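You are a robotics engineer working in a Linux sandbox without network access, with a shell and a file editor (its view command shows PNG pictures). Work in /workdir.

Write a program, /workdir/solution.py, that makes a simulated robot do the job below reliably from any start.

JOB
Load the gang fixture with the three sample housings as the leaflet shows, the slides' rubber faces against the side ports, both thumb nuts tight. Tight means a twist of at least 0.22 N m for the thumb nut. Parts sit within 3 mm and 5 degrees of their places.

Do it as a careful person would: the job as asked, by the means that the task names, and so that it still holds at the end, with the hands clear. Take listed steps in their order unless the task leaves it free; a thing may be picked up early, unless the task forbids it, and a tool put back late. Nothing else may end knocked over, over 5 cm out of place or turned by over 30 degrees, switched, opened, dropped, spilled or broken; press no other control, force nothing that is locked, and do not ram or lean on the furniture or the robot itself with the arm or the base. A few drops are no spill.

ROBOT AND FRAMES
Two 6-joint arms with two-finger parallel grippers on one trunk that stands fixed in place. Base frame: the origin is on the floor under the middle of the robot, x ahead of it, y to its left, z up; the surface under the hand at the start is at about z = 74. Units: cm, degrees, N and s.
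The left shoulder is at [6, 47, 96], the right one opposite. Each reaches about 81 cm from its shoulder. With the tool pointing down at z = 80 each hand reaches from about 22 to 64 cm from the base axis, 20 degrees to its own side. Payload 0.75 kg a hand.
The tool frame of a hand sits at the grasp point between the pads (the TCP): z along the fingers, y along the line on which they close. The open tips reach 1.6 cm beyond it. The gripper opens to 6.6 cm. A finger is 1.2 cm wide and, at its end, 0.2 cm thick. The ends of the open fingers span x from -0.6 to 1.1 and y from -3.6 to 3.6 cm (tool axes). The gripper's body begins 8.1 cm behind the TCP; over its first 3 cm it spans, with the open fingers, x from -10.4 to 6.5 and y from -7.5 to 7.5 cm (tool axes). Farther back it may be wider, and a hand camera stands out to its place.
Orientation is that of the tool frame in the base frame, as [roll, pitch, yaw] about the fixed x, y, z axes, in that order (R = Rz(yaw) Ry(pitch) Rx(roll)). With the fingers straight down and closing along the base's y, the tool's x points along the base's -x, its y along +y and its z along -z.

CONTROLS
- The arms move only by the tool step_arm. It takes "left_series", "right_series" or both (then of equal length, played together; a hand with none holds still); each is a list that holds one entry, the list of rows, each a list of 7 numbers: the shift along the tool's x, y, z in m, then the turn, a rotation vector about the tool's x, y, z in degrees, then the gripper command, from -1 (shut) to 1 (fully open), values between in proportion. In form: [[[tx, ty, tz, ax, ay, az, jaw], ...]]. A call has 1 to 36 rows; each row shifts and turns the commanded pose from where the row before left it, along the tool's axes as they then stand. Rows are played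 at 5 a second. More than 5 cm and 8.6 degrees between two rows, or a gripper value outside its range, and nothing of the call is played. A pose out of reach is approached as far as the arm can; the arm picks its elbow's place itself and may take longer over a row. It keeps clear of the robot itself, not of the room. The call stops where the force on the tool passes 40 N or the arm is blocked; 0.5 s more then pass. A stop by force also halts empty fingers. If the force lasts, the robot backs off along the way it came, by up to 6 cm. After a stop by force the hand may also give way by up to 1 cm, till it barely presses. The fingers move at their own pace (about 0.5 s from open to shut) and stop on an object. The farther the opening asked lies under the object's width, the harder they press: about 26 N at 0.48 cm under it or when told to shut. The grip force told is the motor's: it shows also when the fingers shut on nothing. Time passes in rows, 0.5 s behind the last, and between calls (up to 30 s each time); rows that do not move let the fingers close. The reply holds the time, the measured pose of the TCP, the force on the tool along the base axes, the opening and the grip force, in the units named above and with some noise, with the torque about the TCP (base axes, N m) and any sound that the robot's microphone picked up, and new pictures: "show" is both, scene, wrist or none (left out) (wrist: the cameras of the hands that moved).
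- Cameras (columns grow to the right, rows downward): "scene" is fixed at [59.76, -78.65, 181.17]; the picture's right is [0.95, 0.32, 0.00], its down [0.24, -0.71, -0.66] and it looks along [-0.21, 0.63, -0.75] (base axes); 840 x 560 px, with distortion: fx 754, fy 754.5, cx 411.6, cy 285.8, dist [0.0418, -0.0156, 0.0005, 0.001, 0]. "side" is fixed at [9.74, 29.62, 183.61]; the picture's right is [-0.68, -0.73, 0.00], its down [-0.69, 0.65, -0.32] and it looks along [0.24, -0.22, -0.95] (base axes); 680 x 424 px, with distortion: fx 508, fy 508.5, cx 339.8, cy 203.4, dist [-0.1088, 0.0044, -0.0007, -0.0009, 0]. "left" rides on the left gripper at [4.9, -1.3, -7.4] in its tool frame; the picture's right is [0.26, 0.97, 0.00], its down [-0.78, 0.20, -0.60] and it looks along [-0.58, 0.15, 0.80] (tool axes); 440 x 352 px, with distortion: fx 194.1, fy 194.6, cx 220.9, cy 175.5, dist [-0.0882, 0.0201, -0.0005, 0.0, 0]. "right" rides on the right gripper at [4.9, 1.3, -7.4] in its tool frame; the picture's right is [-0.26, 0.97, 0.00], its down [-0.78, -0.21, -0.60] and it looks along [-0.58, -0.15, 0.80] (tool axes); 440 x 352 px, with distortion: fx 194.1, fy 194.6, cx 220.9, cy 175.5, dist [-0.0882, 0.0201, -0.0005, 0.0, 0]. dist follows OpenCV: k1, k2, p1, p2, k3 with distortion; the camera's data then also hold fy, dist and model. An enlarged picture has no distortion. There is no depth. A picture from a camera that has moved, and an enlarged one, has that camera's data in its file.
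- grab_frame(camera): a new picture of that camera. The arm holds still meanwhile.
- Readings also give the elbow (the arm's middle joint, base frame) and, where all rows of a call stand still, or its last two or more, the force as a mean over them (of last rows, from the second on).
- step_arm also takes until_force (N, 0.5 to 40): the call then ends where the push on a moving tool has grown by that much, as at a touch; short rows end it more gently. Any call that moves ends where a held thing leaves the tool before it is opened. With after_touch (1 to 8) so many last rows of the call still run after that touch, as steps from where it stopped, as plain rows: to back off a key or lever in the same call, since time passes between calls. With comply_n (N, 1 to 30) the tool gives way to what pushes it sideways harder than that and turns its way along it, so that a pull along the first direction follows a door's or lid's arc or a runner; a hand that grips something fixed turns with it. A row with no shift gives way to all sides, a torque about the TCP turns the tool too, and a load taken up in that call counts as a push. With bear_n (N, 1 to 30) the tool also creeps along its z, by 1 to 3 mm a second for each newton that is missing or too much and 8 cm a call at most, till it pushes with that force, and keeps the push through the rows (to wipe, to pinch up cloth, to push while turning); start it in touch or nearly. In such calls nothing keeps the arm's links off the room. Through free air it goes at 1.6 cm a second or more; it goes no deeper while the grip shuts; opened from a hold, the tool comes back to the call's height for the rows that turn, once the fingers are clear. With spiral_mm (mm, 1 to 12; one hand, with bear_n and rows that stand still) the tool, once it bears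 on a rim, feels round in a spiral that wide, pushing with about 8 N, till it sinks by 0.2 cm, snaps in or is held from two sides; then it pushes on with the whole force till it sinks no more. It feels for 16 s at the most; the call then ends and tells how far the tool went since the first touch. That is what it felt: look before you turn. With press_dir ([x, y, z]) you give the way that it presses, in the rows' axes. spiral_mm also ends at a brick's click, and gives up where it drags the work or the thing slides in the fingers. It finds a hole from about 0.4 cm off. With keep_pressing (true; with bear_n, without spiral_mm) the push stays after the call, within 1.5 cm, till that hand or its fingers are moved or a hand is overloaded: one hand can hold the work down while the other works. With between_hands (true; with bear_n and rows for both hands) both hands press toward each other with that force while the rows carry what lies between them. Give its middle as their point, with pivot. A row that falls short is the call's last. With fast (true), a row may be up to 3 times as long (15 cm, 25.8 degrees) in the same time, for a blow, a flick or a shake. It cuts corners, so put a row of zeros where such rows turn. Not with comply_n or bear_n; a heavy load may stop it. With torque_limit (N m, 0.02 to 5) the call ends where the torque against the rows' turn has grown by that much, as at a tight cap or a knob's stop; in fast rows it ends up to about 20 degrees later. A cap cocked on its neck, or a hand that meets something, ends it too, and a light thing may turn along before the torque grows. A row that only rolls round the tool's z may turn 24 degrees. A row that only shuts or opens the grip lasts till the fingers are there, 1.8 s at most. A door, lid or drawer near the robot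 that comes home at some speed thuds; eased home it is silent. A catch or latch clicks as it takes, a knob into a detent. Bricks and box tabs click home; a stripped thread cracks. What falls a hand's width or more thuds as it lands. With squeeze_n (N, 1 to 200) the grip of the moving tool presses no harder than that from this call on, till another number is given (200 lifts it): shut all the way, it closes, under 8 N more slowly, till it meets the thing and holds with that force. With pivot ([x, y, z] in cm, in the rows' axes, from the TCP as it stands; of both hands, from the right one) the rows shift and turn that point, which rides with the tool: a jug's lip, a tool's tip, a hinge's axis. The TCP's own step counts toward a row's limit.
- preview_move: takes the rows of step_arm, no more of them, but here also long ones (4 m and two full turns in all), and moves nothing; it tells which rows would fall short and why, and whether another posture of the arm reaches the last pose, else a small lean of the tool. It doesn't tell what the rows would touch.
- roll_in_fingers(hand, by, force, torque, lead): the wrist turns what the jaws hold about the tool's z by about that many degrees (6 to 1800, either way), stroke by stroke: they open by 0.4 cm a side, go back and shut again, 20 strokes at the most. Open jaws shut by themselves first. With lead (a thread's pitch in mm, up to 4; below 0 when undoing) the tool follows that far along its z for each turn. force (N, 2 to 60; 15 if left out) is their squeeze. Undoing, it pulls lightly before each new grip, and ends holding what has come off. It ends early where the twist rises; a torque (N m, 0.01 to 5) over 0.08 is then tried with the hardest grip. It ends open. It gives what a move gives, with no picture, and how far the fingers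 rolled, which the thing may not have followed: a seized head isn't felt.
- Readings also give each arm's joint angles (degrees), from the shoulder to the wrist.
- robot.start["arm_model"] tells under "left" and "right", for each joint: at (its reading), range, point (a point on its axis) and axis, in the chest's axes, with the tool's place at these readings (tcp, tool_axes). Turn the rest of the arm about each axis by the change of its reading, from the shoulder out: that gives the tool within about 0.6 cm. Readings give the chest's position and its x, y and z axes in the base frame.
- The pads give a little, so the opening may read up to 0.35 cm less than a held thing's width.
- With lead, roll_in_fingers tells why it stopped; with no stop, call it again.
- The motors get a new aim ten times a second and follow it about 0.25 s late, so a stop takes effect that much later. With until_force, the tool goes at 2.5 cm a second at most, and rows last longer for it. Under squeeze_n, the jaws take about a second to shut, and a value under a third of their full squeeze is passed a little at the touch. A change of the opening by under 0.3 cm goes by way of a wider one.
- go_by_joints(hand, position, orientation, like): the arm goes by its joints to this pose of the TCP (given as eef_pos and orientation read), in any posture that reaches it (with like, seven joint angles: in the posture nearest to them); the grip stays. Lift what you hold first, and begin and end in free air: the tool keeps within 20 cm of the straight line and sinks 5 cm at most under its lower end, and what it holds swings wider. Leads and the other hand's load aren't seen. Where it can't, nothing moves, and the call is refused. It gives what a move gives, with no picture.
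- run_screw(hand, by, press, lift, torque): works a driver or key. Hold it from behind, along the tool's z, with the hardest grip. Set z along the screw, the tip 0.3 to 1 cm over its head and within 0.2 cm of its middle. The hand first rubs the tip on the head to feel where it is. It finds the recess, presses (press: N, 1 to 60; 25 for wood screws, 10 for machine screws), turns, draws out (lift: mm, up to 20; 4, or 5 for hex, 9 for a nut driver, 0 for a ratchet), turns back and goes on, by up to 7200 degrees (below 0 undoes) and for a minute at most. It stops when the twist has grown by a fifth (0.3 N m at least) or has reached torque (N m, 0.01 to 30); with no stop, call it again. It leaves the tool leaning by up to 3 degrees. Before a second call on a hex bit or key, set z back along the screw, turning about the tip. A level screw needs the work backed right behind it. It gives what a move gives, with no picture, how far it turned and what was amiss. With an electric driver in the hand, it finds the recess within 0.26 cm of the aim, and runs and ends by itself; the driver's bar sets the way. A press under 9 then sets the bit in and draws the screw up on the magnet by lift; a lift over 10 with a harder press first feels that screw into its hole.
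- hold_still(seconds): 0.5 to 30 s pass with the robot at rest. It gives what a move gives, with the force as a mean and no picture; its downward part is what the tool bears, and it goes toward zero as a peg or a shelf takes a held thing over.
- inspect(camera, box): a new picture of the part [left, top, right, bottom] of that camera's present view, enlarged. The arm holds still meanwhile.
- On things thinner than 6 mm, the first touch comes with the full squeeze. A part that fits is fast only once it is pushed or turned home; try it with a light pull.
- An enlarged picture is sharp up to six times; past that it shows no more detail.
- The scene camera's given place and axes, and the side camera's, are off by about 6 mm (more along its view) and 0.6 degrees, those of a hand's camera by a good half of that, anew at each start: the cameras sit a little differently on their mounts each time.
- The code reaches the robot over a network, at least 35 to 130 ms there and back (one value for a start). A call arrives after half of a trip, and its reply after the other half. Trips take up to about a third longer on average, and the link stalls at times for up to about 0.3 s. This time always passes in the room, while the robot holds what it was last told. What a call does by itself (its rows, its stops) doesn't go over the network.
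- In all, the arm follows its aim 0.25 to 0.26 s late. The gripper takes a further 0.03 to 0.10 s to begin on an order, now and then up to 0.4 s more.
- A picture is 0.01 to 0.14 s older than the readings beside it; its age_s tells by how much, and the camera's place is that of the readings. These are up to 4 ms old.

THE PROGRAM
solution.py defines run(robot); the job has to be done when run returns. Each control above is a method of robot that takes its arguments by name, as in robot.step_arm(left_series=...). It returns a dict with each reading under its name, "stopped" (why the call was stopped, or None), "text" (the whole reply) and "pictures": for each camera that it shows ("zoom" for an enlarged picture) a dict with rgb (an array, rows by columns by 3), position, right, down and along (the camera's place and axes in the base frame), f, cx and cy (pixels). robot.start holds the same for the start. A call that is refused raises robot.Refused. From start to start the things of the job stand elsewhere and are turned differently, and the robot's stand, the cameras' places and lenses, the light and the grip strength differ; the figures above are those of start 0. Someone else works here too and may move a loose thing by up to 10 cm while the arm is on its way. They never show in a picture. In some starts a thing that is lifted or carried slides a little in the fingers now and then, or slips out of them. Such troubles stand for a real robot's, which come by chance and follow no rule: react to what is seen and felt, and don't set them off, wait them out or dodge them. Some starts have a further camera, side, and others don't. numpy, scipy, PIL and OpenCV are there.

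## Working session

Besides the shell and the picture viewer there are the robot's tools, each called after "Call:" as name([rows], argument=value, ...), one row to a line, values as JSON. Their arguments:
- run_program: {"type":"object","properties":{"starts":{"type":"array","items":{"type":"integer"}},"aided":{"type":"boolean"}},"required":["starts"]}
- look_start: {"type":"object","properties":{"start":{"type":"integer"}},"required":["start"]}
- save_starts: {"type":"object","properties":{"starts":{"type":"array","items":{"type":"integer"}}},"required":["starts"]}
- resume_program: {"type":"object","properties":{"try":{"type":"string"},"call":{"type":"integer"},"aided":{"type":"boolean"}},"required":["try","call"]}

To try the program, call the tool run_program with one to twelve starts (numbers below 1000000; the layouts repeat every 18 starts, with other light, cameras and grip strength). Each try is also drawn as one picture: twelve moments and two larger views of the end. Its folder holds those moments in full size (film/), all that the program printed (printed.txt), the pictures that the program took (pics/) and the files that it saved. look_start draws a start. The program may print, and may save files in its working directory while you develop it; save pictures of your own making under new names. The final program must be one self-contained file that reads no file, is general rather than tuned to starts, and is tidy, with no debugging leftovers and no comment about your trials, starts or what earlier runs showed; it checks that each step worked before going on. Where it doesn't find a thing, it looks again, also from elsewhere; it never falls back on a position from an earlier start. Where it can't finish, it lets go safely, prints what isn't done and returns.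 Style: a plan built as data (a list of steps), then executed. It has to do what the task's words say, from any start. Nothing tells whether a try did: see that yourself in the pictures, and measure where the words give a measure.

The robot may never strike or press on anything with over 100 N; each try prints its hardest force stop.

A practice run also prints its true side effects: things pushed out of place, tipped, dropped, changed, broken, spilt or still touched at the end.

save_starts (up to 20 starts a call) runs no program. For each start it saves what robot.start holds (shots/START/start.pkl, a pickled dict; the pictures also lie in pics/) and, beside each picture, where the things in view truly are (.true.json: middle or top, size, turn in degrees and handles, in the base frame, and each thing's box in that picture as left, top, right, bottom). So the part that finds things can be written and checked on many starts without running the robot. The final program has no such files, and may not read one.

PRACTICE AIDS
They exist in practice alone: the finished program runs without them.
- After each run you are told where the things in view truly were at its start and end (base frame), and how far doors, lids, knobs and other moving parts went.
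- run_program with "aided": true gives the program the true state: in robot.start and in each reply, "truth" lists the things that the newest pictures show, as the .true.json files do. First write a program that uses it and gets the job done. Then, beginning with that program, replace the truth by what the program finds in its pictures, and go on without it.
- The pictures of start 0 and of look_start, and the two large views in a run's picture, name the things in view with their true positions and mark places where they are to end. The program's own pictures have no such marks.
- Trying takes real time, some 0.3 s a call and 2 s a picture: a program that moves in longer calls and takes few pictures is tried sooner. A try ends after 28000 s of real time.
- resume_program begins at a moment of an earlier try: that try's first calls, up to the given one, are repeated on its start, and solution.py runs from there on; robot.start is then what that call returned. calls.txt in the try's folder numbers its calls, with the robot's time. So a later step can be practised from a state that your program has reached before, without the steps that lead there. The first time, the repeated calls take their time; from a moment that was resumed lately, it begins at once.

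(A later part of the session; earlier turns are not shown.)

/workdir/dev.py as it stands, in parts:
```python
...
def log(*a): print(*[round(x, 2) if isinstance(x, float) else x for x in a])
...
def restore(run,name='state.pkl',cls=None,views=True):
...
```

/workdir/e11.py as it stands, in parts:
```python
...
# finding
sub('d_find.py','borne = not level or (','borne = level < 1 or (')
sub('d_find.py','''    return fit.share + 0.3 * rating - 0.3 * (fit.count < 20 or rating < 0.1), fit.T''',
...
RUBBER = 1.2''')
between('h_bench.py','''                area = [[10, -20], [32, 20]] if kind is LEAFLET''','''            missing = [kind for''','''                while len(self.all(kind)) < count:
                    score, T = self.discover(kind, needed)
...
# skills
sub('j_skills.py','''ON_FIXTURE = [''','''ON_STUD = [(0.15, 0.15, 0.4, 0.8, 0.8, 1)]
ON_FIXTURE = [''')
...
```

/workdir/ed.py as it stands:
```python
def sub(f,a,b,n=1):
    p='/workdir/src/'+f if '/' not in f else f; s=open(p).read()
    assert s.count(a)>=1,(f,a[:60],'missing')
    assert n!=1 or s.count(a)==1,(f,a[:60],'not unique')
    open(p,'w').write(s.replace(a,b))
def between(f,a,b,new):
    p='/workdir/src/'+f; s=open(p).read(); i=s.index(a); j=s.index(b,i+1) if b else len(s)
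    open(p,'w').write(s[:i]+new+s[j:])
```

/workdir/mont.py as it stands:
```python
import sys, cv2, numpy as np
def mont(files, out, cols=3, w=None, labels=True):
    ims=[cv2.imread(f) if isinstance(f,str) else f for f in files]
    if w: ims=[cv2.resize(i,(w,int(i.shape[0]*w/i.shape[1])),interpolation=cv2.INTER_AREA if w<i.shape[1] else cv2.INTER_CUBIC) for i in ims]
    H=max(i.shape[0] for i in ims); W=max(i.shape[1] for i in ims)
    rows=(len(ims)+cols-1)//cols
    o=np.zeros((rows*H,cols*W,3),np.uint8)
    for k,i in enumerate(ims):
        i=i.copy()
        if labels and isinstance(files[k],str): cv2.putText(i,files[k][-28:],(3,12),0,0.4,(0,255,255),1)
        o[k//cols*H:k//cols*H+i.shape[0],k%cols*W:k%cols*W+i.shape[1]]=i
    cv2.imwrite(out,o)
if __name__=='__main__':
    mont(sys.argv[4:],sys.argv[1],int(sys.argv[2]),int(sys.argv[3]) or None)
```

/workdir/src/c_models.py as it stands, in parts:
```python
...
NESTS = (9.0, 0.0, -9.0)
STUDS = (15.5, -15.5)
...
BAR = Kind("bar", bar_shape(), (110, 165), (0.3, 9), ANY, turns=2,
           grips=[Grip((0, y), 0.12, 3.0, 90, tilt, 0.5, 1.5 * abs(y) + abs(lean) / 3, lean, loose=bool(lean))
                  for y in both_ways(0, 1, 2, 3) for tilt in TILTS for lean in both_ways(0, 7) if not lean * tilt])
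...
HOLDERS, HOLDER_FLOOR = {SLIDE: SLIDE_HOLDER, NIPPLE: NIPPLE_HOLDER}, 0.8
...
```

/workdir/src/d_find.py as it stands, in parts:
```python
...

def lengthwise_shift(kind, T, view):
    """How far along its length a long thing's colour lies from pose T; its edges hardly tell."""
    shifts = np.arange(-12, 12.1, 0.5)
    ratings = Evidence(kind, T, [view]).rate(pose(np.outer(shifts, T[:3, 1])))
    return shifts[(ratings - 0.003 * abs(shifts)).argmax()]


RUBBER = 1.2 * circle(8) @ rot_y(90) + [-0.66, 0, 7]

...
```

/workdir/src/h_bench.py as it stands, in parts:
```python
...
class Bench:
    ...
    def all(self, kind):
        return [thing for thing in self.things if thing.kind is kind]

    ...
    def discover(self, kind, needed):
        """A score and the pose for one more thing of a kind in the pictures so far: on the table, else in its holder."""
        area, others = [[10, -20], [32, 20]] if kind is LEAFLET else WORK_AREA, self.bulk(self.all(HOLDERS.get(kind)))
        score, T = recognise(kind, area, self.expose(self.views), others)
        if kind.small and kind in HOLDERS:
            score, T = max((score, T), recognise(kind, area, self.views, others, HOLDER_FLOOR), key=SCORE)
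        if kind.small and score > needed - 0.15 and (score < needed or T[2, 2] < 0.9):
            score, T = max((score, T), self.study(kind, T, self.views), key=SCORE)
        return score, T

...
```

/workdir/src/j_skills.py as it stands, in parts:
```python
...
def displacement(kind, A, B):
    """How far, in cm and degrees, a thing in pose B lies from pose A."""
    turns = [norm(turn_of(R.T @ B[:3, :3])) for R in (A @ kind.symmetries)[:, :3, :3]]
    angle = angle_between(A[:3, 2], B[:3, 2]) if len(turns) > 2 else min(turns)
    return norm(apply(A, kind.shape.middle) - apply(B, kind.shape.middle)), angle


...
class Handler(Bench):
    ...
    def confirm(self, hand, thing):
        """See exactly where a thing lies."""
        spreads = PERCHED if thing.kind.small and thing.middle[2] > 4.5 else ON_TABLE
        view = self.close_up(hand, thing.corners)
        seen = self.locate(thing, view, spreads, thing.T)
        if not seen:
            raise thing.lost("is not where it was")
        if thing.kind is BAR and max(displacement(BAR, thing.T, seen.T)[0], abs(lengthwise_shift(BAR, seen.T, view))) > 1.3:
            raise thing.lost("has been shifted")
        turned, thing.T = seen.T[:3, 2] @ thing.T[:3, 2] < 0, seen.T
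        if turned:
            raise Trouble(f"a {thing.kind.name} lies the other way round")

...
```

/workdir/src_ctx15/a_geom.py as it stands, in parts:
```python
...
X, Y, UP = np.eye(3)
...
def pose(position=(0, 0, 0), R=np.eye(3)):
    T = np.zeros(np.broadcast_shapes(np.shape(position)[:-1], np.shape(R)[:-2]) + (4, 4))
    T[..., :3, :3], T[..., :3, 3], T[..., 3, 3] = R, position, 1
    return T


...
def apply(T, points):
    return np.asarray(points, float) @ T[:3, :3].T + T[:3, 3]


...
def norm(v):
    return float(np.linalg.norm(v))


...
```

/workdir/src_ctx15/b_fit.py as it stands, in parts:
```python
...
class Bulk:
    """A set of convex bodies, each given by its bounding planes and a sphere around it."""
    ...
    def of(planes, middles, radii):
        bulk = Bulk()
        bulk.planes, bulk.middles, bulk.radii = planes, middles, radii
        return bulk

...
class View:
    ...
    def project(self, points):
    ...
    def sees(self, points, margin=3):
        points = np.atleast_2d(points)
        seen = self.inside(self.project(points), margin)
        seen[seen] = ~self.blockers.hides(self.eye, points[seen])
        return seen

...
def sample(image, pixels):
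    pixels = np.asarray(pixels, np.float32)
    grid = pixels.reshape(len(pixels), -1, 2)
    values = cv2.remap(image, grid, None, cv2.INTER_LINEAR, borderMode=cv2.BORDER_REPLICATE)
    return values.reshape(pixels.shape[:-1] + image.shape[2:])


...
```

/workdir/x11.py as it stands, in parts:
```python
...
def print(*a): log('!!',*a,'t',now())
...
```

View /workdir/tmp/s1.png

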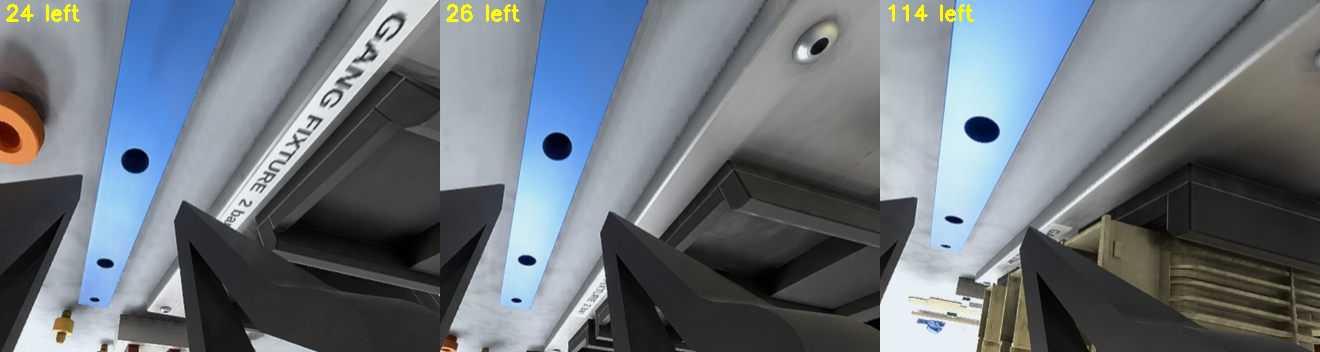

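View /workdir/tmp/s2.png

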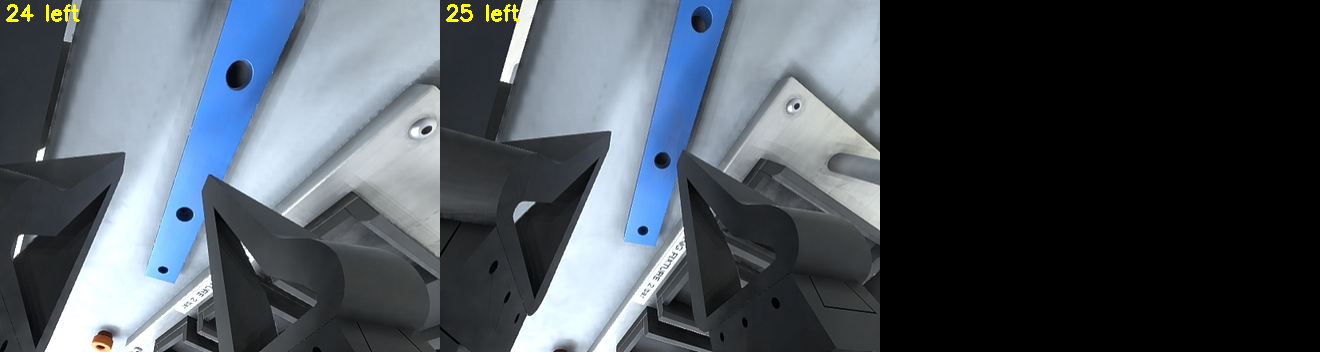

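```bash
cd /workdir && sed -n 96,125p src/c_models.py; sed -n 170,288p src/c_models.py; sed -n 60,140p runs/045_start95/log.txt | grep -v candidate | cut -c1-200
```

```text
    profile = [(0.82, 0), (0.82, 0.6), (1.65, 0.6), (1.62, 1.8)]
    return Shape().lathe([0, 0, 0], profile, rings=(0, 2, 3)).ring(1.8 * UP, 0.43)


def bar_shape():
    """Origin under the middle; the length lies along y."""
    s = Shape().box((-1.5, 1.5), (-17, 17), (0, 1.2))
    for y, z, _ in box_corners(NESTS + STUDS, (0, 1.2), (0,)):
        s.ring([0, y, z], 0.48 if y in STUDS else 0.65)
    return s


def finger_shape():
    """The edges of the open fingers, in the tool frame."""
    s = Shape()
    for k in (-1, 1):
        for line in (((1.55, 3.58, -2.0), (0.82, 3.3, 1.62), (-0.19, 3.3, 1.62), (-1.58, 3.62, -3.0)),
                     ((0.8, 3.55, -2.55), (0.39, 3.3, -0.33), (-0.5, 3.54, -3.0)),
                     ((0.82, 3.41, 1.62), (1.6, 4.82, -2.0))):
            s.outline(np.multiply(line, [1, k, 1]), closed=False)
    return s


def leaflet_shape():
    """Origin at the middle of the lower front edge; the print faces -x."""
    s = Shape().outline([[0, -21, 0.5], [15, -21, 26.5], [15, 21, 26.5], [0, 21, 0.5]])
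    return s.prism([[-0.3, -21, 0], [15, -21, 26.5], [16, -21, 24.5], [2, -21, 0]], 42 * Y, edges=False)


def surface_points(hulls, spacing):

    def changed(self, T, loose):
        grip = copy(self)
        grip.T, grip.loose, grip.settled = T, loose or self.loose, grip
        return grip

    def askew(self, angles):
        """This grip, taken with the tool turned a little; the thing falls into line with the pads as they shut."""
        settled = self.changed(self.T @ twisted(pose(), np.r_[0, 0, 0, angles * Y], self.pad), True)
        grip = self.changed(settled.T @ twisted(pose(), np.r_[0, 0, 0, angles * (X + UP)], self.pad), True)
        grip.settled, grip.cost = settled, self.cost + 6 + norm(angles) / 3
        return grip


class Kind:
    """A kind of thing: its shape, its colour, the ways it can rest on the table and those to grip it.

    The colour is given by limits on hue, saturation and lightness, all relative to the table's.
    """

    def __init__(self, name, shape, hue, saturation, lightness, turns=1, lying=(), grips=()):
        self.name, self.shape = name, shape
        self.grips = list(filter(self.admits, grips))
        self.hue, self.saturation, self.lightness = hue, saturation, lightness
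        self.symmetries = pose(R=rot_z(np.arange(turns) * 360 / turns))
        self.size = float(np.ptp(shape.corners, axis=0).max())
        self.small, self.rests = self.size < 5, []
        for R in (np.eye(3), *lying):
            self.rests.append(pose(-np.r_[(R @ shape.middle)[:2], (shape.corners @ R[2]).min()], R))

    def __str__(self):
        return self.name

    def admits(self, grip):
        return self.shape.bulk.gaps(apply(grip.T, gripper(0, grip.width + PLAY).body), 1).min() > 0.25

    @cached_property
    def odd_grips(self):
        """Many more grips, for where none of the usual ones has room."""
        random = np.random.default_rng(0)
        grips = [self.grips[k % len(self.grips)].askew(random.uniform(-1, 1, 3) * [9, 7, 14]) for k in range(1200)]
        return list(filter(self.admits, grips))

    def probes(self, rest):
        """Points inside the thing as it rests so, and points just beside it."""
        margin, corners, bulk = 0.5 + 0.05 * self.size, apply(rest, self.shape.corners), self.shape.bulk.at(rest)
        points = np.random.default_rng(0).uniform(corners.min(0) - margin * (X + Y), corners.max(0) + margin * (X + Y), (9000, 3))
        gaps = bulk.gaps(points, 2 * margin)
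        beside = ~bulk.grown(0.3 * margin).hides(1000 * UP, points - 50 * UP) & (gaps < margin)
        return spread_out(points[gaps < -0.05][:200], 48), spread_out(points[beside][:300], 64)

    @cached_property
    def surface(self):
        return surface_points(self.shape.hulls, 1.0)

    def tint(self, colours):
        hue, saturation, lightness = colours
        return (within(hue, self.hue, 8) * within(saturation, self.saturation, 0.06)
                * within(lightness, self.lightness, 0.2))


def round_grips(level, width, **options):
    tilts = both_ways(0, 10, 20, 28, 35, 42, 49, 56, 72, 90, 108, 130, 140, 180)
    return [Grip((0, 0), level, width, 0, tilt, **options) for tilt in tilts]


def end_grips(length):
    """Grips from end to end on a round thing that lies on its side."""
    return [Grip((0, 0), -PLAY / 2, length, yaw, 0, 0.55, 2, lean, loose=True) for yaw in (0, 7.5) for lean in (-90, 90)]


def shroud_grips():
    """Grips on the top of a housing's shroud, from either side: they set a fallen housing on its foot."""
    return [Grip((x, 0.55 * side), 8.5 + 0.3 * (tilt > 75), width, yaw, -side * np.sign(yaw) * tilt, 0.5, 2 + 2 * (tilt > 75),
                 loose=True, standoff=0.45)
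            for side, x, width in ((1, -6.03, 2.75), (-1, -5.58, 3.7))
            for yaw in (-90, 90) for tilt in (30, 38, 45, 52, 60, 73, 90)]


def flat_grips():
    """Grips on either end of a slide that lies flat; those on its lower end serve to turn it."""
    grips = [Grip((-0.4 * k * np.sign(tilt), 0), 8.8, 4.38, 90 - 90 * k, tilt, 0.5, 2, loose=abs(tilt) > 60)
             for k in (-1, 1) for tilt in both_ways(36, 45, 54, 72, 90, 108, 126)]
    return grips + [grip.changed(end_over(10.6) @ grip.T, True) for grip in grips]


def end_over(length):
    return pose(length * UP, rot_x(180))


PLAY = 1.0
TILTS = both_ways(0, 8, 16, 23, 30, 36, 42, 48)
ROUND = dict(turns=24, lying=(rot_y(90), rot_y(180)))
ANY = (-999, 999)
HOUSING = Kind("housing", housing_shape(), (-105, -50), (0.11, 0.55), (-0.6, 9), lying=(rot_x(93), rot_x(-93), rot_y(11.5)),
               grips=[Grip((-2.6, 0), 6.65, 3.08, yaw, tilt, 0.8) for yaw in (0, 180) for tilt in TILTS] + shroud_grips())
SLIDE = Kind("slide", slide_shape(), (-28, 15), (0.45, 9), ANY, lying=(rot_y(90), rot_y(-90), rot_x(90), rot_x(-90)),
             grips=[Grip((0, 0), 9.25, 1.2, yaw, tilt, 0.5) for yaw in (-90, 90) for tilt in TILTS]
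             + [Grip((0, 0), 8.8, 4.38, yaw, tilt, 0.7) for yaw in (0, 180) for tilt in TILTS + both_ways(54, 60)]
             + [Grip((0, 0), 8.95, 4.5, yaw + skew, tilt, 1.1, 1 + (skew / 12) ** 2) for yaw in (0, 180)
                for skew in both_ways(9, 16, 20, 25) for tilt in both_ways(42, 48, 53, 56)] + flat_grips())
SLEEVE = Kind("sleeve", sleeve_shape(), (-62, -32), (0.55, 9), ANY, **ROUND, grips=round_grips(1.1, 2.8) + end_grips(1.85))
NIPPLE = Kind("nipple", nipple_shape(), (-95, -62), (0.45, 9), ANY, **ROUND, grips=round_grips(1.55, 2.2) + end_grips(3.7)
              + [Grip((0, 0), 2.62, 1.0, yaw, tilt, 0.3, 2, loose=True)
                 for yaw in (0, 7.5) for tilt in both_ways(*range(28, 57, 4))])
NUT = Kind("nut", nut_shape(), ANY, (-9, 0.3), (-9, -0.47), **ROUND, grips=round_grips(0.6, 3.28, loose=True) + end_grips(1.8)
           + [Grip((0, 0), 0.5, 3.28, 0, tilt, 0.6, abs(tilt), across=0) for tilt in both_ways(0, 1.5, 3, 4.5, 6)])
BAR = Kind("bar", bar_shape(), (110, 165), (0.3, 9), ANY, turns=2,
           grips=[Grip((0, y), 0.12, 3.0, 90, tilt, 0.5, 1.5 * abs(y) + abs(lean) / 3, lean, loose=bool(lean))
                  for y in both_ways(0, 1, 2, 3) for tilt in TILTS for lean in both_ways(0, 7) if not lean * tilt])
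FIXTURE = Kind("fixture", fixture_shape(), ANY, (-9, 0.3), (-9, -0.55))
NEST_BLOCK = Kind("nests", Shape().box((-7.1, 8.1), (-12.6, 12.6), (PLATE, 4.0)), ANY, (-9, 0.3), (-9, -0.55))
LEAFLET = Kind("leaflet", leaflet_shape(), ANY, (-9, 0.25), (0.15, 9))
SLIDE_HOLDER = Kind("slide holder", Shape().box((-6.8, 6.8), (-3.2, 3.2), (0, 3)), ANY, (-9, 0.2), (0.2, 9), turns=2)
NIPPLE_HOLDER = Kind("nipple holder", Shape().box((-6.8, 6.8), (-2, 2), (0, 2)), ANY, (-9, 0.2), (0.2, 9), turns=2)
HOLDERS, HOLDER_FLOOR = {SLIDE: SLIDE_HOLDER, NIPPLE: NIPPLE_HOLDER}, 0.8
BLOCKED = Kind("blocked place", Shape().box((-4, 4), (-4, 4), (0, 0.1)), ANY, ANY, ANY)
PORT_RIM = port_shape()
PORT_RIM.hulls = HOUSING.shape.hulls
   rubber [0.66 0.  ] [1.   0.05 0.   0.   0.   1.  ]
   rubber [-0.78  0.57] [1.   0.09 0.   0.   0.   1.  ]
STEP 3 fetch bar t 218.1 cpu 48.88 MB 302
STEP 4 fetch sleeve nipple t 218.1 cpu 48.93 MB 302
   carry right slide [ -0.99 -24.72   0.47] to None [11.07 -5.91  1.59] sweep [  2.03 -11.52   0.  ] tilt 48 yaw 180 w 1.2 cost 36.43 t 218.1
      look 35 slide 0 [ 0.09  0.02  0.05 -0.01  0.2  -0.58] 0.9 246 1.02
      line up [0.1  0.03 0.1 ]
      width 1.13 1.2 [0.1  0.01 0.11]
      look 36 slide 0 [-0.03 -0.05  0.08 -0.74 -0.07  0.69] 0.91 208 2.37
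      look 36 slide 1 [-0.05 -0.05  0.09 -0.71 -0.3   0.79] 0.91 207 2.69
      short 2.43 9.7
      short 2.38 15.4
      TRUTH slide centre [10.9 -6.  12.8] believed [10.39 -6.48 13.22] foot 7.2 yaw -160.0 tilt 12
      TRUTH slide centre [  8.7 -23.9   5.9] believed [10.39 -6.48 13.22] foot 0.6 yaw -86.0 tilt 0
      TRUTH slide centre [  3.9 -24.2   5.9] believed [10.39 -6.48 13.22] foot 0.6 yaw -86.0 tilt 0
!! fetch: the right hand has met something t 253.0
   carry right slide [10.37 -6.5   7.92] to None [-11.5   9.5   0. ] sweep None tilt 48 yaw 180 w 1.2 cost 13.35 t 255.0
      look 37 slide 0 [-0.02 -0.06 -0.   -0.27 -0.93  1.01] 0.5 115 3.31
      look 37 slide 1 [ -0.09  -0.23   0.26 -10.04   2.27   0.78] 0.88 181 1.32
      TRUTH slide centre [-14.    8.    6.3] believed [-13.91   8.18   6.41] foot 0.5 yaw -103.0 tilt 18
      TRUTH slide centre [  3.9 -24.2   5.9] believed [-13.91   8.18   6.41] foot 0.6 yaw -86.0 tilt 0
      TRUTH slide centre [  8.7 -23.9   5.9] believed [-13.91   8.18   6.41] foot 0.6 yaw -86.0 tilt 0
!! fetch: the slide has slid in the fingers t 260.2
   carry right slide [-14.34   7.01   1.26] to None [-11.5   8.    0. ] sweep None tilt 59 yaw 179 w 1.2 cost 15.68 t 265.8
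      look 38 slide 0 [ 0.   -0.   -0.01 -0.09 -0.    0.04] 0.86 158 0.07
      look 38 slide 1 [ 0.01  0.06 -0.03 -0.72  0.03  0.06] 0.9 165 0.54
      line up [0.11 0.17 0.14]
      set down [ 0.05 -0.06 -0.34]
      set down [-0.   -0.27 -0.33]
      set down [-0.11 -0.51 -0.31]
      look 39 slide 0 [ 0.07  0.17  0.04  0.03  0.12 -1.12] 0.91 146 1.04
      TRUTH slide centre [-11.6   8.1   5.3] believed [-11.43   8.17   5.34] foot 0.0 yaw -91.0 tilt 0
   search nipple 8
   judge nipple [11.79 -8.12  0.12] 0.5 0.69 15.19
   guesses nipple [0.58, 0.0, 0.0, 0.54]
   search nipple 14
   judge nipple [12.36 -7.1   0.12] 0.54 0.73 28.3
   guesses nipple [0.82, 0.0, 0.0, 0.0, 0.9]
   judge nipple [12.14 -7.83 -0.96] 0.65 0.86 80.22
   guesses nipple [0.98, 1.06]
   found [-0.03 -0.03  1.   12.14 -7.83 -0.96]
      TRUTH nipple centre [11.9 -7.9  1.8] believed [12.09 -7.9   0.89] foot 0.0 yaw -106.0 tilt 0
      TRUTH nipple centre [-17.2 -22.6   1.8] believed [12.09 -7.9   0.89] foot 0.0 yaw -20.0 tilt 0
      TRUTH nipple centre [ -8.4 -35.1   1.8] believed [12.09 -7.9   0.89] foot 0.0 yaw 99.0 tilt 0
   carry right slide [-11.44   8.17   0.04] to None [11.26 -5.64  1.52] sweep [ 1.51 -8.57  0.  ] tilt 48 yaw 180 w 1.2 cost 43.11 t 317.6
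      look 47 slide 0 [-0.06  0.   -0.1  -0.03 -0.12 -0.09] 0.79 222 1.02
      line up [ 0.05  0.03 -0.03]
      width 1.13 1.2 [ 0.05 -0.   -0.04]
      look 48 slide 0 [-0.05 -0.05 -0.25  0.45 -0.11  0.67] 0.86 197 9.8
      look 48 slide 1 [ 0.02 -0.03 -0.26  0.62 -0.43  1.47] 0.86 202 2.22
      short 2.69 12.5
      TRUTH slide centre [10.3 -5.9 13. ] believed [10.25 -6.55 13.29] foot 7.4 yaw -159.0 tilt 10
      TRUTH slide centre [  8.7 -23.9   5.9] believed [10.25 -6.55 13.29] foot 0.6 yaw -86.0 tilt 0
      TRUTH slide centre [  3.9 -24.2   5.9] believed [10.25 -6.55 13.29] foot 0.6 yaw -86.0 tilt 0
!! fetch: the right hand has met something t 350.9
   carry right slide [10.26 -6.45  7.99] to None [-11.5   9.5   0. ] sweep None tilt 48 yaw 180 w 1.2 cost 13.35 t 353.0
      look 49 slide 0 [-0.02 -0.06  0.08 -0.48 -1.35  1.48] 0.54 131 7.31
      look 49 slide 1 [-0.05 -0.1   0.18 -9.94  1.87  1.21] 0.85 198 1.25
      TRUTH slide centre [-12.9   8.7   8. ] believed [-12.78   8.82   8.14] foot 2.4 yaw -103.0 tilt 13
      TRUTH slide centre [  3.9 -24.2   5.9] believed [-12.78   8.82   8.14] foot 0.6 yaw -86.0 tilt 0
      TRUTH slide centre [  8.7 -23.9   5.9] believed [-12.78   8.82   8.14] foot 0.6 yaw -86.0 tilt 0
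!! fetch: the slide has slid in the fingers t 358.2
   carry right slide [-13.08   7.84   2.94] to None [-11.5   8.    0. ] sweep None tilt 58 yaw 178 w 1.2 cost 15.46 t 360.7
      look 50 slide 0 [-0.    0.01 -0.02 -0.07  0.05  0.04] 0.85 177 0.09
      look 50 slide 1 [ 0.05  0.43 -0.24 -6.13  0.91  0.25] 0.82 180 2.16
      line up [0.14 0.   0.01]
      set down [ 0.02 -0.07 -0.23]
      set down [-0.1  -0.19 -0.25]
      set down [-0.19 -0.29 -0.2 ]
      look 51 slide 0 [ 0.23  0.13  0.03  0.02  0.14 -0.36] 0.9 162 1.18
      TRUTH slide centre [-11.4   8.    5.3] believed [-11.27   8.13   5.33] foot 0.0 yaw -90.0 tilt 0
   search nipple 8
```

```bash
cd /workdir && sed -n 1,110p src/b_fit.py | grep -n "def \|class " ; grep -n "def fit_shape" -A48 src/b_fit.py; grep -n "def port_shape" -A10 src/c_models.py; grep -n "^NESTS\|^STUDS\|NESTS, " src/c_models.py; grep -n "def colours" -A14 src/*.py
```

```text
5:def box_corners(x, y, z):
9:class Bulk:
14:    def __init__(self, hulls=()):
24:    def of(planes, middles, radii):
29:    def at(self, T):
32:    def grown(self, margin):
35:    def __add__(self, other):
39:    def hides(self, eye, points, skin=0.02):
51:    def gaps(self, points, limit):
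64:class View:
67:    def __init__(self, picture):
78:    def eye(self):
81:    def project(self, points):
92:    def inside(self, pixels, margin=0):
95:    def rays(self, pixels):
101:    def on_level(self, pixels, z):
105:    def sees(self, points, margin=3):
290:def fit_shape(views, shape, T0, spread, centre=None, start=None, tries=60):
291-    """Move a shape from T0 till its edges lie on those of the pictures.
292-
293-    spread gives the expected errors of T0 as a twist about centre: six deviations or a covariance.
294-    """
295-    centre = apply(T0, shape.middle) if centre is None else centre
296-    spread = np.asarray(spread, float)
297-    prior = np.diag(spread ** -2.0) if spread.ndim == 1 else np.linalg.inv(spread)
298-    T, doubt = (T0, np.linalg.inv(prior)) if start is None else (start, np.linalg.inv(prior) / 3)
299-    random, failed = np.random.default_rng(0), Fit(T0, prior, centre, T0)
300-    J = np.vstack([edge_rows(view, shape, T, centre, 8)[2] for view in views])
301-    if len(J) < 4:
302-        return failed
303-    scale = 2 ** int(np.clip(np.log2(np.sqrt((J @ doubt * J).sum(1).mean()) / 2.5 + 1e-6), 0, 3))
304-    stages = [(scale, 12)] + [(scale >> k, 7) for k in range(1, 4) if scale >> k] + [(1, 5), (1, 2)]
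305-    for number, (scale, reach) in enumerate(stages):
306-        bias = twist_between(T0, T, centre)
307-        edges = [(view, *edge_rows(view, shape, T, centre + bias[:3], 4 * scale)) for view in views]
308-        rows = [(J / scale, *view.edge_peaks(pixels, normals, reach, scale, min(reach, 5)))
309-                for view, pixels, normals, J in edges if len(J)]
310-        if not rows:
311-            return failed
312-        J, offsets, merits = (np.vstack(part) for part in zip(*rows))
313-        starts, widths = np.zeros((1, 6)), (1.0, 0.8, 0.7, 0.6, 0.6)
314-        if reach > 2:
315-            if number:
316-                doubt = np.linalg.inv(prior + J.T @ J / len(J) * (6 / reach) ** 2)
317-            starts = np.vstack([starts, random.normal(size=(tries, 6)) @ np.linalg.cholesky(doubt).T])
318-            widths = np.geomspace(0.25 * reach, 0.8, 9)
319-        few = slice(None, None, 1 + len(J) // 450 if reach > 2 else 1)
320-        step, information = settle(J[few], offsets[few], merits[few], prior, bias, starts, widths)
321-        T = twisted(T, step, centre + bias[:3])
322-    on_edge = ((np.abs(offsets - (J @ step)[:, None]) < 1.1) & (merits > 0.33)).any(1)
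323-    alike = np.concatenate([KDTree(pixels).query_ball_point(pixels, 2.5, return_length=True) for _, pixels, _, _ in edges])
324-    return Fit(T0, prior, centre, T, information, (on_edge / alike).sum(), (1 / alike).sum())
325-
326-
327-def hunt_shape(views, shape, T0, spread, centre):
328-    """The best of many fits, begun all over the range that the spread (a covariance) allows."""
329-    twists = np.random.default_rng(0).normal(size=(15, 6)) @ np.linalg.cholesky(spread).T
330-    starts = [None] + [twisted(T0, twist, centre) for twist in twists]
331-    fits = [fit_shape(views, shape, T0, spread, centre, start, 100) for start in starts]
332-    return max(fits, key=lambda fit: fit.merit - 0.004 * fit.count * fit.surprise())
333-
334-
335-SWINGS = both_ways(0, 1.5, 3, 5, 7, 9.5, 12, 15, 18, 22, 26)
336-TIPS = np.vstack([angle * circle(count) for angle, count in ((0, 1), (9, 6), (19, 10), (30, 14), (42, 16))])
337-
338-
39:def port_shape():
40-    """The top port of a housing, in the housing's frame."""
41-    return Shape().lathe(PORT * X, [(1.47, 6.2), (1.47, PORT[2])], rings=(1,)).ring(PORT, 1.11)
42-
43-
44-def housing_shape():
45-    """Origin under the middle; the side port points along +x, the open shroud with the contacts along -x."""
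46-    s = port_shape()
47-    tube = [(1.13, 1.85), (1.81, 3.53), (1.81, 6.98), (1.96, 6.98), (1.96, 7.4)]
48-    s.lathe(6.98 * UP, tube, X, rings=(3, 4)).ring([7.4, 0, 6.98], 1.49, X)
49-    s.body(np.vstack([box_corners((-4.7, -1.06), (-1.08, 1.08), (6.2, 8.03)),
7:NESTS = (9.0, 0.0, -9.0)
8:STUDS = (15.5, -15.5)
src/b_fit.py:114:    def colours(self, table):
src/b_fit.py-115-        """Hue, saturation and lightness of each pixel, relative to the table's colour."""
src/b_fit.py-116-        levels = np.log(cv2.GaussianBlur(self.rgb.astype(np.float32), (0, 0), 0.8) + 8) - table
src/b_fit.py-117-        red, blue = levels[..., 0] - levels[..., 1], levels[..., 2] - levels[..., 1]
src/b_fit.py-118-        return np.degrees(np.arctan2(blue, red)), np.hypot(red, blue), levels.mean(-1)
src/b_fit.py-119-
src/b_fit.py-120-    def edge_peaks(self, pixels, normals, reach, scale, count=5):
src/b_fit.py-121-        """Offsets along the normals at which the picture has edges, and how clear these are (0 to 1)."""
src/b_fit.py-122-        if scale not in self.blurred:
src/b_fit.py-123-            image = cv2.GaussianBlur(np.log(self.rgb.astype(np.float32) + 18), (0, 0), 0.8 * scale)
src/b_fit.py-124-            thin = image[::scale, ::scale][::3]
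src/b_fit.py-125-            noise = np.percentile(np.sqrt(((thin[:, 2:] - thin[:, :-2]) ** 2).mean(-1)), 45)
src/b_fit.py-126-            self.blurred[scale] = image, max(float(noise), 0.004 * np.sqrt(scale))
src/b_fit.py-127-        image, noise = self.blurred[scale]
src/b_fit.py-128-        steps = np.arange(-reach - 2, reach + 3)
```

```bash
cd /workdir && cat > t84.py <<'E'
from dev import *
def holes_shown(T, view):
    holes = np.outer(NESTS + STUDS, Y) + 1.2 * UP
    spots = [apply(T, holes + off * Y) for off in (0, -1.1, 1.1)]
    seen = np.all([view.sees(points) for points in spots], 0)
    hole, *beside = (np.log(sample(view.rgb, view.project(points)).max(-1) + 8.0).ravel() for points in spots)
    return (np.min(beside, 0) - hole)[seen], np.linalg.norm(spots[0]-view.eye,axis=1)[seen]
for run in sorted(os.path.basename(p) for p in glob.glob('runs/04[2456]_start*')):
    try: b=restore(run)
    except Exception as e: continue
    for v in b.views:
        f=getattr(v,'fitted',None)
        if f and f[0]=='bar' and f[2][2,3]<1.0 and v.width>3.3:
            v.blockers=Bulk.of(*f[3])
            print(run,v.number,f[2][:3,3],'moved',round(displacement(BAR,f[1],f[2])[0],2),*holes_shown(f[2],v), '| 1.5 off',holes_shown(f[2]@pose(1.5*Y),v)[0],'| 9 off',holes_shown(f[2]@pose(9*Y),v)[0],holes_shown(f[2]@pose(-9*Y),v)[0])
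E
python3 t84.py
```

```text
042_start55 25 [-14.97  -0.65  -0.02] moved 0.08 [1.75 2.27 1.53] [18.47 12.72 23.9 ] | 1.5 off [-1.59 -1.81 -1.19] | 9 off [ 0.01  1.75  2.27 -0.01] [2.27 0.  ]
042_start55 27 [-13.23  18.49  -0.11] moved 0.26 [1.76 2.41 1.66] [18.55 12.9  23.94] | 1.5 off [-1.56 -1.85 -1.55] | 9 off [-0.02  1.76  2.41  0.  ] [ 2.41 -0.01]
042_start59 214 [-18.71   1.36   0.04] moved 0.12 [1.87 1.92 1.52] [19.65 13.47 25.19] | 1.5 off [-1.59 -1.57 -0.94] | 9 off [-0.02  1.87  1.92 -0.01] [ 1.92 -0.03]
042_start61 34 [-15.61   3.79  -0.02] moved 0.05 [1.69 2.19 1.53] [18.69 13.25 23.99] | 1.5 off [-1.47 -1.69 -1.03] | 9 off [-0.03  1.69  2.19 -0.06] [ 2.19 -0.01]
042_start61 36 [-11.09  22.79  -0.09] moved 0.46 [0.7  1.26 0.71] [18.97 13.7  24.19] | 1.5 off [-0.51 -0.61 -0.2 ] | 9 off [0.27 0.7  1.26] [ 1.26 -0.01]
042_start61 108 [-11.12  22.42  -0.2 ] moved 0.39 [1.54 1.69 0.39] [20.26 12.33 26.41] | 1.5 off [-1.55 -1.44 -1.21] | 9 off [-0.01  1.54  1.69 -0.16] [1.69 0.  ]
042_start63 117 [-16.57  -4.79  -0.07] moved 0.13 [1.51 2.32 1.29] [18.64 13.48 23.83] | 1.5 off [-1.44 -1.77 -1.24] | 9 off [ 0.02  1.51  2.32 -0.02] [ 2.32 -0.  ]
042_start65 177 [-17.92   5.3   -0.12] moved 0.15 [0.75 0.68 0.5 ] [21.93 13.91 28.1 ] | 1.5 off [-0.71 -0.5  -0.28] | 9 off [-0.1   0.75  0.68 -0.59] [ 0.68 -0.01]
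042_start65 180 [-16.67   6.84  -0.06] moved 0.13 [1.57 2.35 2.01 0.19] [15.55 15.17 19.5  18.74] | 1.5 off [-0.69 -1.93 -2.17  0.34] | 9 off [ 1.57  2.35 -0.04] [ 2.35  2.01 -0.04]
042_start66 24 [-17.65   8.52  -0.03] moved 0.11 [1.76 2.42 1.54] [18.36 13.55 23.42] | 1.5 off [-1.57 -1.64 -0.91] | 9 off [0.02 1.76 2.42 0.06] [ 2.42 -0.01]
042_start66 26 [-13.06  20.07  -0.11] moved 0.14 [1.58 2.35 1.31] [18.51 13.7  23.57] | 1.5 off [-1.47 -1.62 -1.21] | 9 off [-0.04  1.58  2.35  0.01] [ 2.35 -0.  ]
042_start66 102 [-13.08  20.07  -0.15] moved 0.05 [1.56 2.24 1.39] [17.75 13.59 22.58] | 1.5 off [-1.48 -1.4  -1.25] | 9 off [-0.01  1.56  2.24 -0.01] [ 2.24 -0.01]
042_start68 34 [-14.25  -2.35   0.05] moved 0.15 [1.94 1.97 1.11] [19.9  13.37 25.57] | 1.5 off [-1.73 -1.85 -1.29] | 9 off [ 0.    1.94  1.97 -0.01] [ 1.97 -0.04]
042_start68 37 [-14.29  -2.19   0.05] moved 0.11 [1.93 2.04 1.32] [19.69 13.32 25.31] | 1.5 off [-1.78 -1.88 -1.03] | 9 off [ 0.02  1.93  2.04 -0.01] [ 2.04 -0.02]
042_start68 39 [-14.36  10.9   -0.07] moved 0.18 [1.78 1.96 0.77] [19.9  13.48 25.53] | 1.5 off [-1.72 -1.84 -1.44] | 9 off [-0.01  1.78  1.96  0.02] [1.96 0.  ]
042_start68 125 [-14.36  10.75  -0.12] moved 0.16 [1.81 1.85 0.67] [20.47 12.56 26.61] | 1.5 off [-1.73 -1.65 -0.83] | 9 off [-0.02  1.81  1.85 -0.02] [ 1.85 -0.01]
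042_start69 25 [-12.27  10.52  -0.12] moved 0.14 [1.51 2.05 1.39] [18.12 13.78 23.  ] | 1.5 off [-0.98 -1.33 -0.17] | 9 off [ 0.07  1.51  2.05 -0.01] [ 2.05 -0.  ]
042_start69 27 [-17.53   6.42  -0.07] moved 0.11 [1.6  2.3  1.28] [18.15 13.72 23.06] | 1.5 off [-1.49 -1.49 -0.94] | 9 off [ 0.    1.6   2.3  -0.03] [ 2.3 -0. ]
042_start69 85 [-17.5    6.38  -0.14] moved 0.08 [1.58 2.32 1.43] [18.02 13.71 22.9 ] | 1.5 off [-1.4  -1.45 -0.74] | 9 off [-0.01  1.58  2.32 -0.02] [ 2.32 -0.  ]
042_start70 24 [-22.28   0.69  -0.09] moved 0.26 [1.37 2.08 1.31] [18.81 13.62 24.01] | 1.5 off [-1.28 -1.62 -0.8 ] | 9 off [ 0.    1.37  2.08 -0.  ] [ 2.08 -0.  ]
042_start70 26 [-17.69   3.43  -0.14] moved 0.25 [1.58 2.15 1.38] [18.75 13.67 23.9 ] | 1.5 off [-1.37 -1.55 -0.85] | 9 off [-0.04  1.58  2.15 -0.35] [ 2.15 -0.  ]
042_start70 88 [-17.73   3.49  -0.11] moved 0.08 [0.97 1.52 1.  ] [18.1  13.58 23.06] | 1.5 off [-0.74 -0.75 -0.58] | 9 off [-0.04  0.97  1.52 -0.03 -0.02] [ 1.52 -0.04]
042_start71 26 [-18.63   1.42  -0.08] moved 0.12 [2.1  2.44 1.44] [18.97 13.86 24.13] | 1.5 off [-1.84 -1.81 -1.2 ] | 9 off [-0.02  2.1   2.44 -0.02] [ 2.44 -0.03]
042_start71 28 [-16.11   4.93  -0.11] moved 0.17 [2.   2.45 1.35] [19.08 14.11 24.17] | 1.5 off [-1.9  -1.83 -1.28] | 9 off [0.   2.   2.45 0.04] [ 2.45 -0.05]
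042_start71 92 [-16.12   4.91  -0.17] moved 0.06 [1.91 2.3  1.38] [19.06 14.17 24.11] | 1.5 off [-1.85 -1.65 -1.59 -1.28] | 9 off [-0.01  1.91  2.3   0.03  0.01] [ 2.3  -0.04]
045_start84 24 [-15.55   9.08  -0.08] moved 2.16 [-0.   -0.01 -0.01] [19.24 14.29 24.31] | 1.5 off [ 0.35 -0.01 -0.02] | 9 off [-0.03 -0.   -0.01] [-0.01  0.  ]
045_start84 25 [-13.7    8.58  -0.01] moved 1.92 [0.04 1.88 0.09] [18.46 14.44 23.17] | 1.5 off [-0.03 -1.33 -1.52] | 9 off [ 0.04  1.88 -0.03] [1.88 1.51]
045_start85 105 [-17.26   2.53  -0.11] moved 0.13 [1.22 1.88 0.99] [19.37 14.45 24.41] | 1.5 off [-1.17 -1.4  -1.13] | 9 off [-0.02  1.22  1.88 -0.01] [1.88 0.  ]
045_start86 24 [-14.23  -2.32   0.02] moved 0.07 [1.55 1.8  1.34] [18.74 12.31 24.41] | 1.5 off [-1.55 -1.43 -1.16] | 9 off [ 0.08  1.55  1.8  -0.04] [1.8 0. ]
045_start86 26 [-14.38  10.9   -0.05] moved 0.16 [1.34 1.86 1.19] [18.83 12.66 24.41] | 1.5 off [-1.3  -1.49 -1.41] | 9 off [-0.02  1.34  1.86  0.02] [1.86 0.  ]
045_start86 114 [-14.36  10.73  -0.14] moved 0.19 [1.41 1.45 1.28] [19.71 11.96 25.82] | 1.5 off [-1.4  -1.13 -0.96] | 9 off [-0.01  1.41  1.45 -0.01] [1.45 0.  ]
045_start87 24 [-12.14  10.57  -0.09] moved 0.14 [1.6  2.17 1.47] [18.42 13.96 23.33] | 1.5 off [-1.49 -1.59 -1.12] | 9 off [ 0.03  1.6   2.17 -0.04 -0.01] [ 2.17 -0.01]
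045_start87 26 [-17.48   6.42  -0.11] moved 0.13 [1.67 2.45 1.58] [18.34 13.73 23.32] | 1.5 off [-1.59 -1.69 -1.15] | 9 off [-0.01  1.67  2.45 -0.04 -0.07] [ 2.45 -0.01]
045_start87 120 [-17.51   6.41  -0.14] moved 0.04 [1.77 2.32 1.56] [18.55 14.11 23.44] | 1.5 off [-1.61 -1.62 -1.2 ] | 9 off [-0.02  1.77  2.32 -0.05] [ 2.32 -0.02]
045_start88 24 [-22.33   0.87   0.16] moved 0.17 [1.95 2.3  1.55] [18.57 13.51 23.72] | 1.5 off [-1.66 -1.73 -0.58] | 9 off [ 0.02  1.95  2.3  -0.01] [ 2.3  -0.01]
045_start88 26 [-17.51   3.45  -0.02] moved 0.06 [1.75 2.34 1.35] [19.09 14.07 24.2 ] | 1.5 off [-1.37 -1.54 -0.77] | 9 off [-0.11  1.75  2.34 -0.57] [ 2.34 -0.01]
045_start88 112 [-17.49   3.45  -0.03] moved 0.02 [1.77 2.03 1.2 ] [19.24 13.57 24.6 ] | 1.5 off [-1.46 -1.53 -0.76] | 9 off [-0.1   1.77  2.03 -0.  ] [ 2.03 -0.01]
045_start89 26 [-18.69   1.59   0.01] moved 0.04 [1.92 2.4  1.62] [18.86 13.66 24.06] | 1.5 off [-1.55 -1.74 -0.52] | 9 off [-0.01  1.92  2.4  -0.08] [ 2.4  -0.02]
045_start89 28 [-16.09   5.2   -0.09] moved 0.24 [2.05 2.42 1.75] [19.05 13.89 24.22] | 1.5 off [-1.42 -1.55 -0.31] | 9 off [ 0.01  2.05  2.42 -0.01] [ 2.42 -0.05]
045_start89 88 [-18.99   5.92  -0.04] moved 2.99 [-0.03 -2.  ] [18.37 23.39] | 1.5 off [ 0.02 -0.01] | 9 off [-0.02 -0.03 -0.07] []
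045_start89 91 [-19.97  -1.28  -0.04] moved 0.05 [1.39 1.84 1.36] [19.73 14.59 24.85] | 1.5 off [-0.95 -0.91 -0.67] | 9 off [ 0.03  1.39  1.84 -0.02 -0.02] [ 1.84 -0.03]
045_start89 93 [ 7.95 29.02  0.12] moved 0.13 [1.3  2.17 1.35] [18.9  13.73 24.08] | 1.5 off [-0.69 -1.03 -0.51] | 9 off [ 0.03  1.3   2.17 -0.03] [ 2.17 -0.01]
045_start89 94 [ 7.93 29.02  0.21] moved 0.09 [1.4  2.12 1.39] [18.56 13.83 23.58] | 1.5 off [-0.71 -0.97 -0.54] | 9 off [ 0.02  1.4   2.12 -0.03] [2.12 0.  ]
045_start90 24 [-13.55  -0.9   -0.03] moved 0.14 [1.76 2.29 1.65] [18.23 13.16 23.41] | 1.5 off [-1.6  -1.73 -0.64] | 9 off [-0.02  1.76  2.29 -0.04] [ 2.29 -0.01]
045_start90 26 [-17.43   3.42  -0.05] moved 0.12 [1.8  2.4  1.54] [18.39 13.41 23.53] | 1.5 off [-1.52 -1.69 -0.84] | 9 off [-0.01  1.8   2.4   0.07] [ 2.4  -0.01]
045_start90 84 [-17.42   3.44  -0.04] moved 0.02 [1.8  2.42 1.52] [18.6  13.05 23.96] | 1.5 off [-1.58 -1.75 -0.86] | 9 off [-0.01  1.8   2.42  0.08] [ 2.42 -0.  ]
045_start91 36 [-14.96  -0.66  -0.03] moved 0.11 [1.85 2.33 1.62] [19.58 14.07 24.86] | 1.5 off [-1.67 -1.8  -1.24] | 9 off [ 0.02  1.85  2.33 -0.  ] [ 2.33 -0.01]
045_start91 38 [-12.9   18.55  -0.14] moved 0.18 [1.8  2.39 1.58] [19.76 14.37 24.98] | 1.5 off [-1.64 -1.82 -1.37] | 9 off [-0.01  1.8   2.39 -0.06] [ 2.39 -0.02]
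045_start91 116 [-13.01  18.5   -0.2 ] moved 0.13 [1.68 2.14 1.83 0.57] [15.87 14.96 18.92 19.31] | 1.5 off [-0.94 -1.78 -1.98] | 9 off [ 1.68  2.14 -0.03] [ 2.14  1.83 -0.03]
045_start92 24 [-14.07 -10.2   -0.07] moved 0.14 [1.43 2.01 1.38] [19.45 13.67 24.85] | 1.5 off [-1.35 -1.62 -1.09] | 9 off [-0.68  1.43  2.01] [2.01 0.  ]
045_start92 26 [-17.72  -5.51  -0.05] moved 0.22 [1.68 2.28 1.61] [19.28 13.58 24.66] | 1.5 off [-1.46 -1.7  -0.99] | 9 off [ 0.    1.68  2.28 -0.06] [ 2.28 -0.02]
045_start92 87 [-17.7   -5.52  -0.06] moved 0.02 [1.56 2.22 1.48] [19.59 13.9  24.94] | 1.5 off [-1.43 -1.64 -0.89] | 9 off [0.   1.56 2.22 0.  ] [ 2.22 -0.  ]
045_start93 25 [-13.95  -0.19  -0.02] moved 0.29 [1.98 2.33 1.67] [19.29 13.6  24.66] | 1.5 off [-1.72 -1.93 -1.55] | 9 off [-0.17  1.98  2.33] [ 2.33 -0.01]
045_start93 27 [-13.08  20.03  -0.14] moved 0.16 [1.5  2.28 1.53] [19.2  13.75 24.48] | 1.5 off [-1.43 -1.77 -1.26] | 9 off [ 0.03  1.5   2.28 -0.02] [2.28 0.  ]
```

```bash
cd /workdir && python3 - <<'E'
from ed import *
between('d_find.py','def lengthwise_shift','RUBBER = ','''def holes_shown(T, view):
    """Whether a picture shows the bar's holes where pose T has them. Its long edges do not tell a shift along them."""
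    spots = [apply(T, np.outer(NESTS + STUDS, Y) + [0, off, 1.2]) for off in (0, -1.1, 1.1)]
    seen = np.all([view.sees(points) for points in spots], 0)
    hole, *beside = (sample(view.rgb, view.project(points)).max(-1).ravel() + 8.0 for points in spots)
    return (seen & (np.min(beside, 0) > 1.3 * hole)).sum() >= 0.7 * seen.sum()


''')
sub('j_skills.py','''        if thing.kind is BAR and max(displacement(BAR, thing.T, seen.T)[0], abs(lengthwise_shift(BAR, seen.T, view))) > 1.3:
''','''        if thing.kind is BAR and thing.blurs < 3 and not holes_shown(seen.T, view):
            thing.blurs += 1
''')
sub('h_bench.py','''        if kind.small and kind in HOLDERS:
''','''        if kind.small and kind in HOLDERS and score < needed:
''')
E
cat ed.py; grep -n "def holes_shown" -A12 src/d_find.py
sed -i '/^def holes_shown/,/return (np.min/d' t84.py; sed -i "s/print(run,v.number.*/print(run,v.number,holes_shown(f[2],v),[holes_shown(f[2]@pose(d*Y),v) for d in (1.5,4,6.5,9,-6.5,-9)])/" t84.py; python3 t84.py | awk '{print $3,$4,$5,$6,$7,$8,$9}' | sort | uniq -c
```

```text
def sub(f,a,b,n=1):
    p='/workdir/src/'+f if '/' not in f else f; s=open(p).read()
    assert s.count(a)>=1,(f,a[:60],'missing')
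    assert n!=1 or s.count(a)==1,(f,a[:60],'not unique')
    open(p,'w').write(s.replace(a,b))
def between(f,a,b,new):
    p='/workdir/src/'+f; s=open(p).read(); i=s.index(a); j=s.index(b,i+1) if b else len(s)
    open(p,'w').write(s[:i]+new+s[j:])
135:def holes_shown(T, view):
136-    """Whether a picture shows the bar's holes where pose T has them. Its long edges do not tell a shift along them."""
137-    spots = [apply(T, np.outer(NESTS + STUDS, Y) + [0, off, 1.2]) for off in (0, -1.1, 1.1)]
138-    seen = np.all([view.sees(points) for points in spots], 0)
139-    hole, *beside = (sample(view.rgb, view.project(points)).max(-1).ravel() + 8.0 for points in spots)
140-    return (seen & (np.min(beside, 0) > 1.3 * hole)).sum() >= 0.7 * seen.sum()
141-
142-
143-RUBBER = 1.2 * circle(8) @ rot_y(90) + [-0.66, 0, 7]
144-
145-
146-def rubber_shown(T, views):
147-    """From -1 (red) to 1 (black): what the views show where a slide in this pose has its rubber."""
      1 False [np.False_, np.False_, np.False_, np.False_, np.False_, np.False_]
      2 False [np.False_, np.False_, np.False_, np.False_, np.False_, np.True_]
     50 True [np.False_, np.False_, np.False_, np.False_, np.False_, np.False_]
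      1 True [np.False_, np.False_, np.False_, np.True_, np.False_, np.False_]
```

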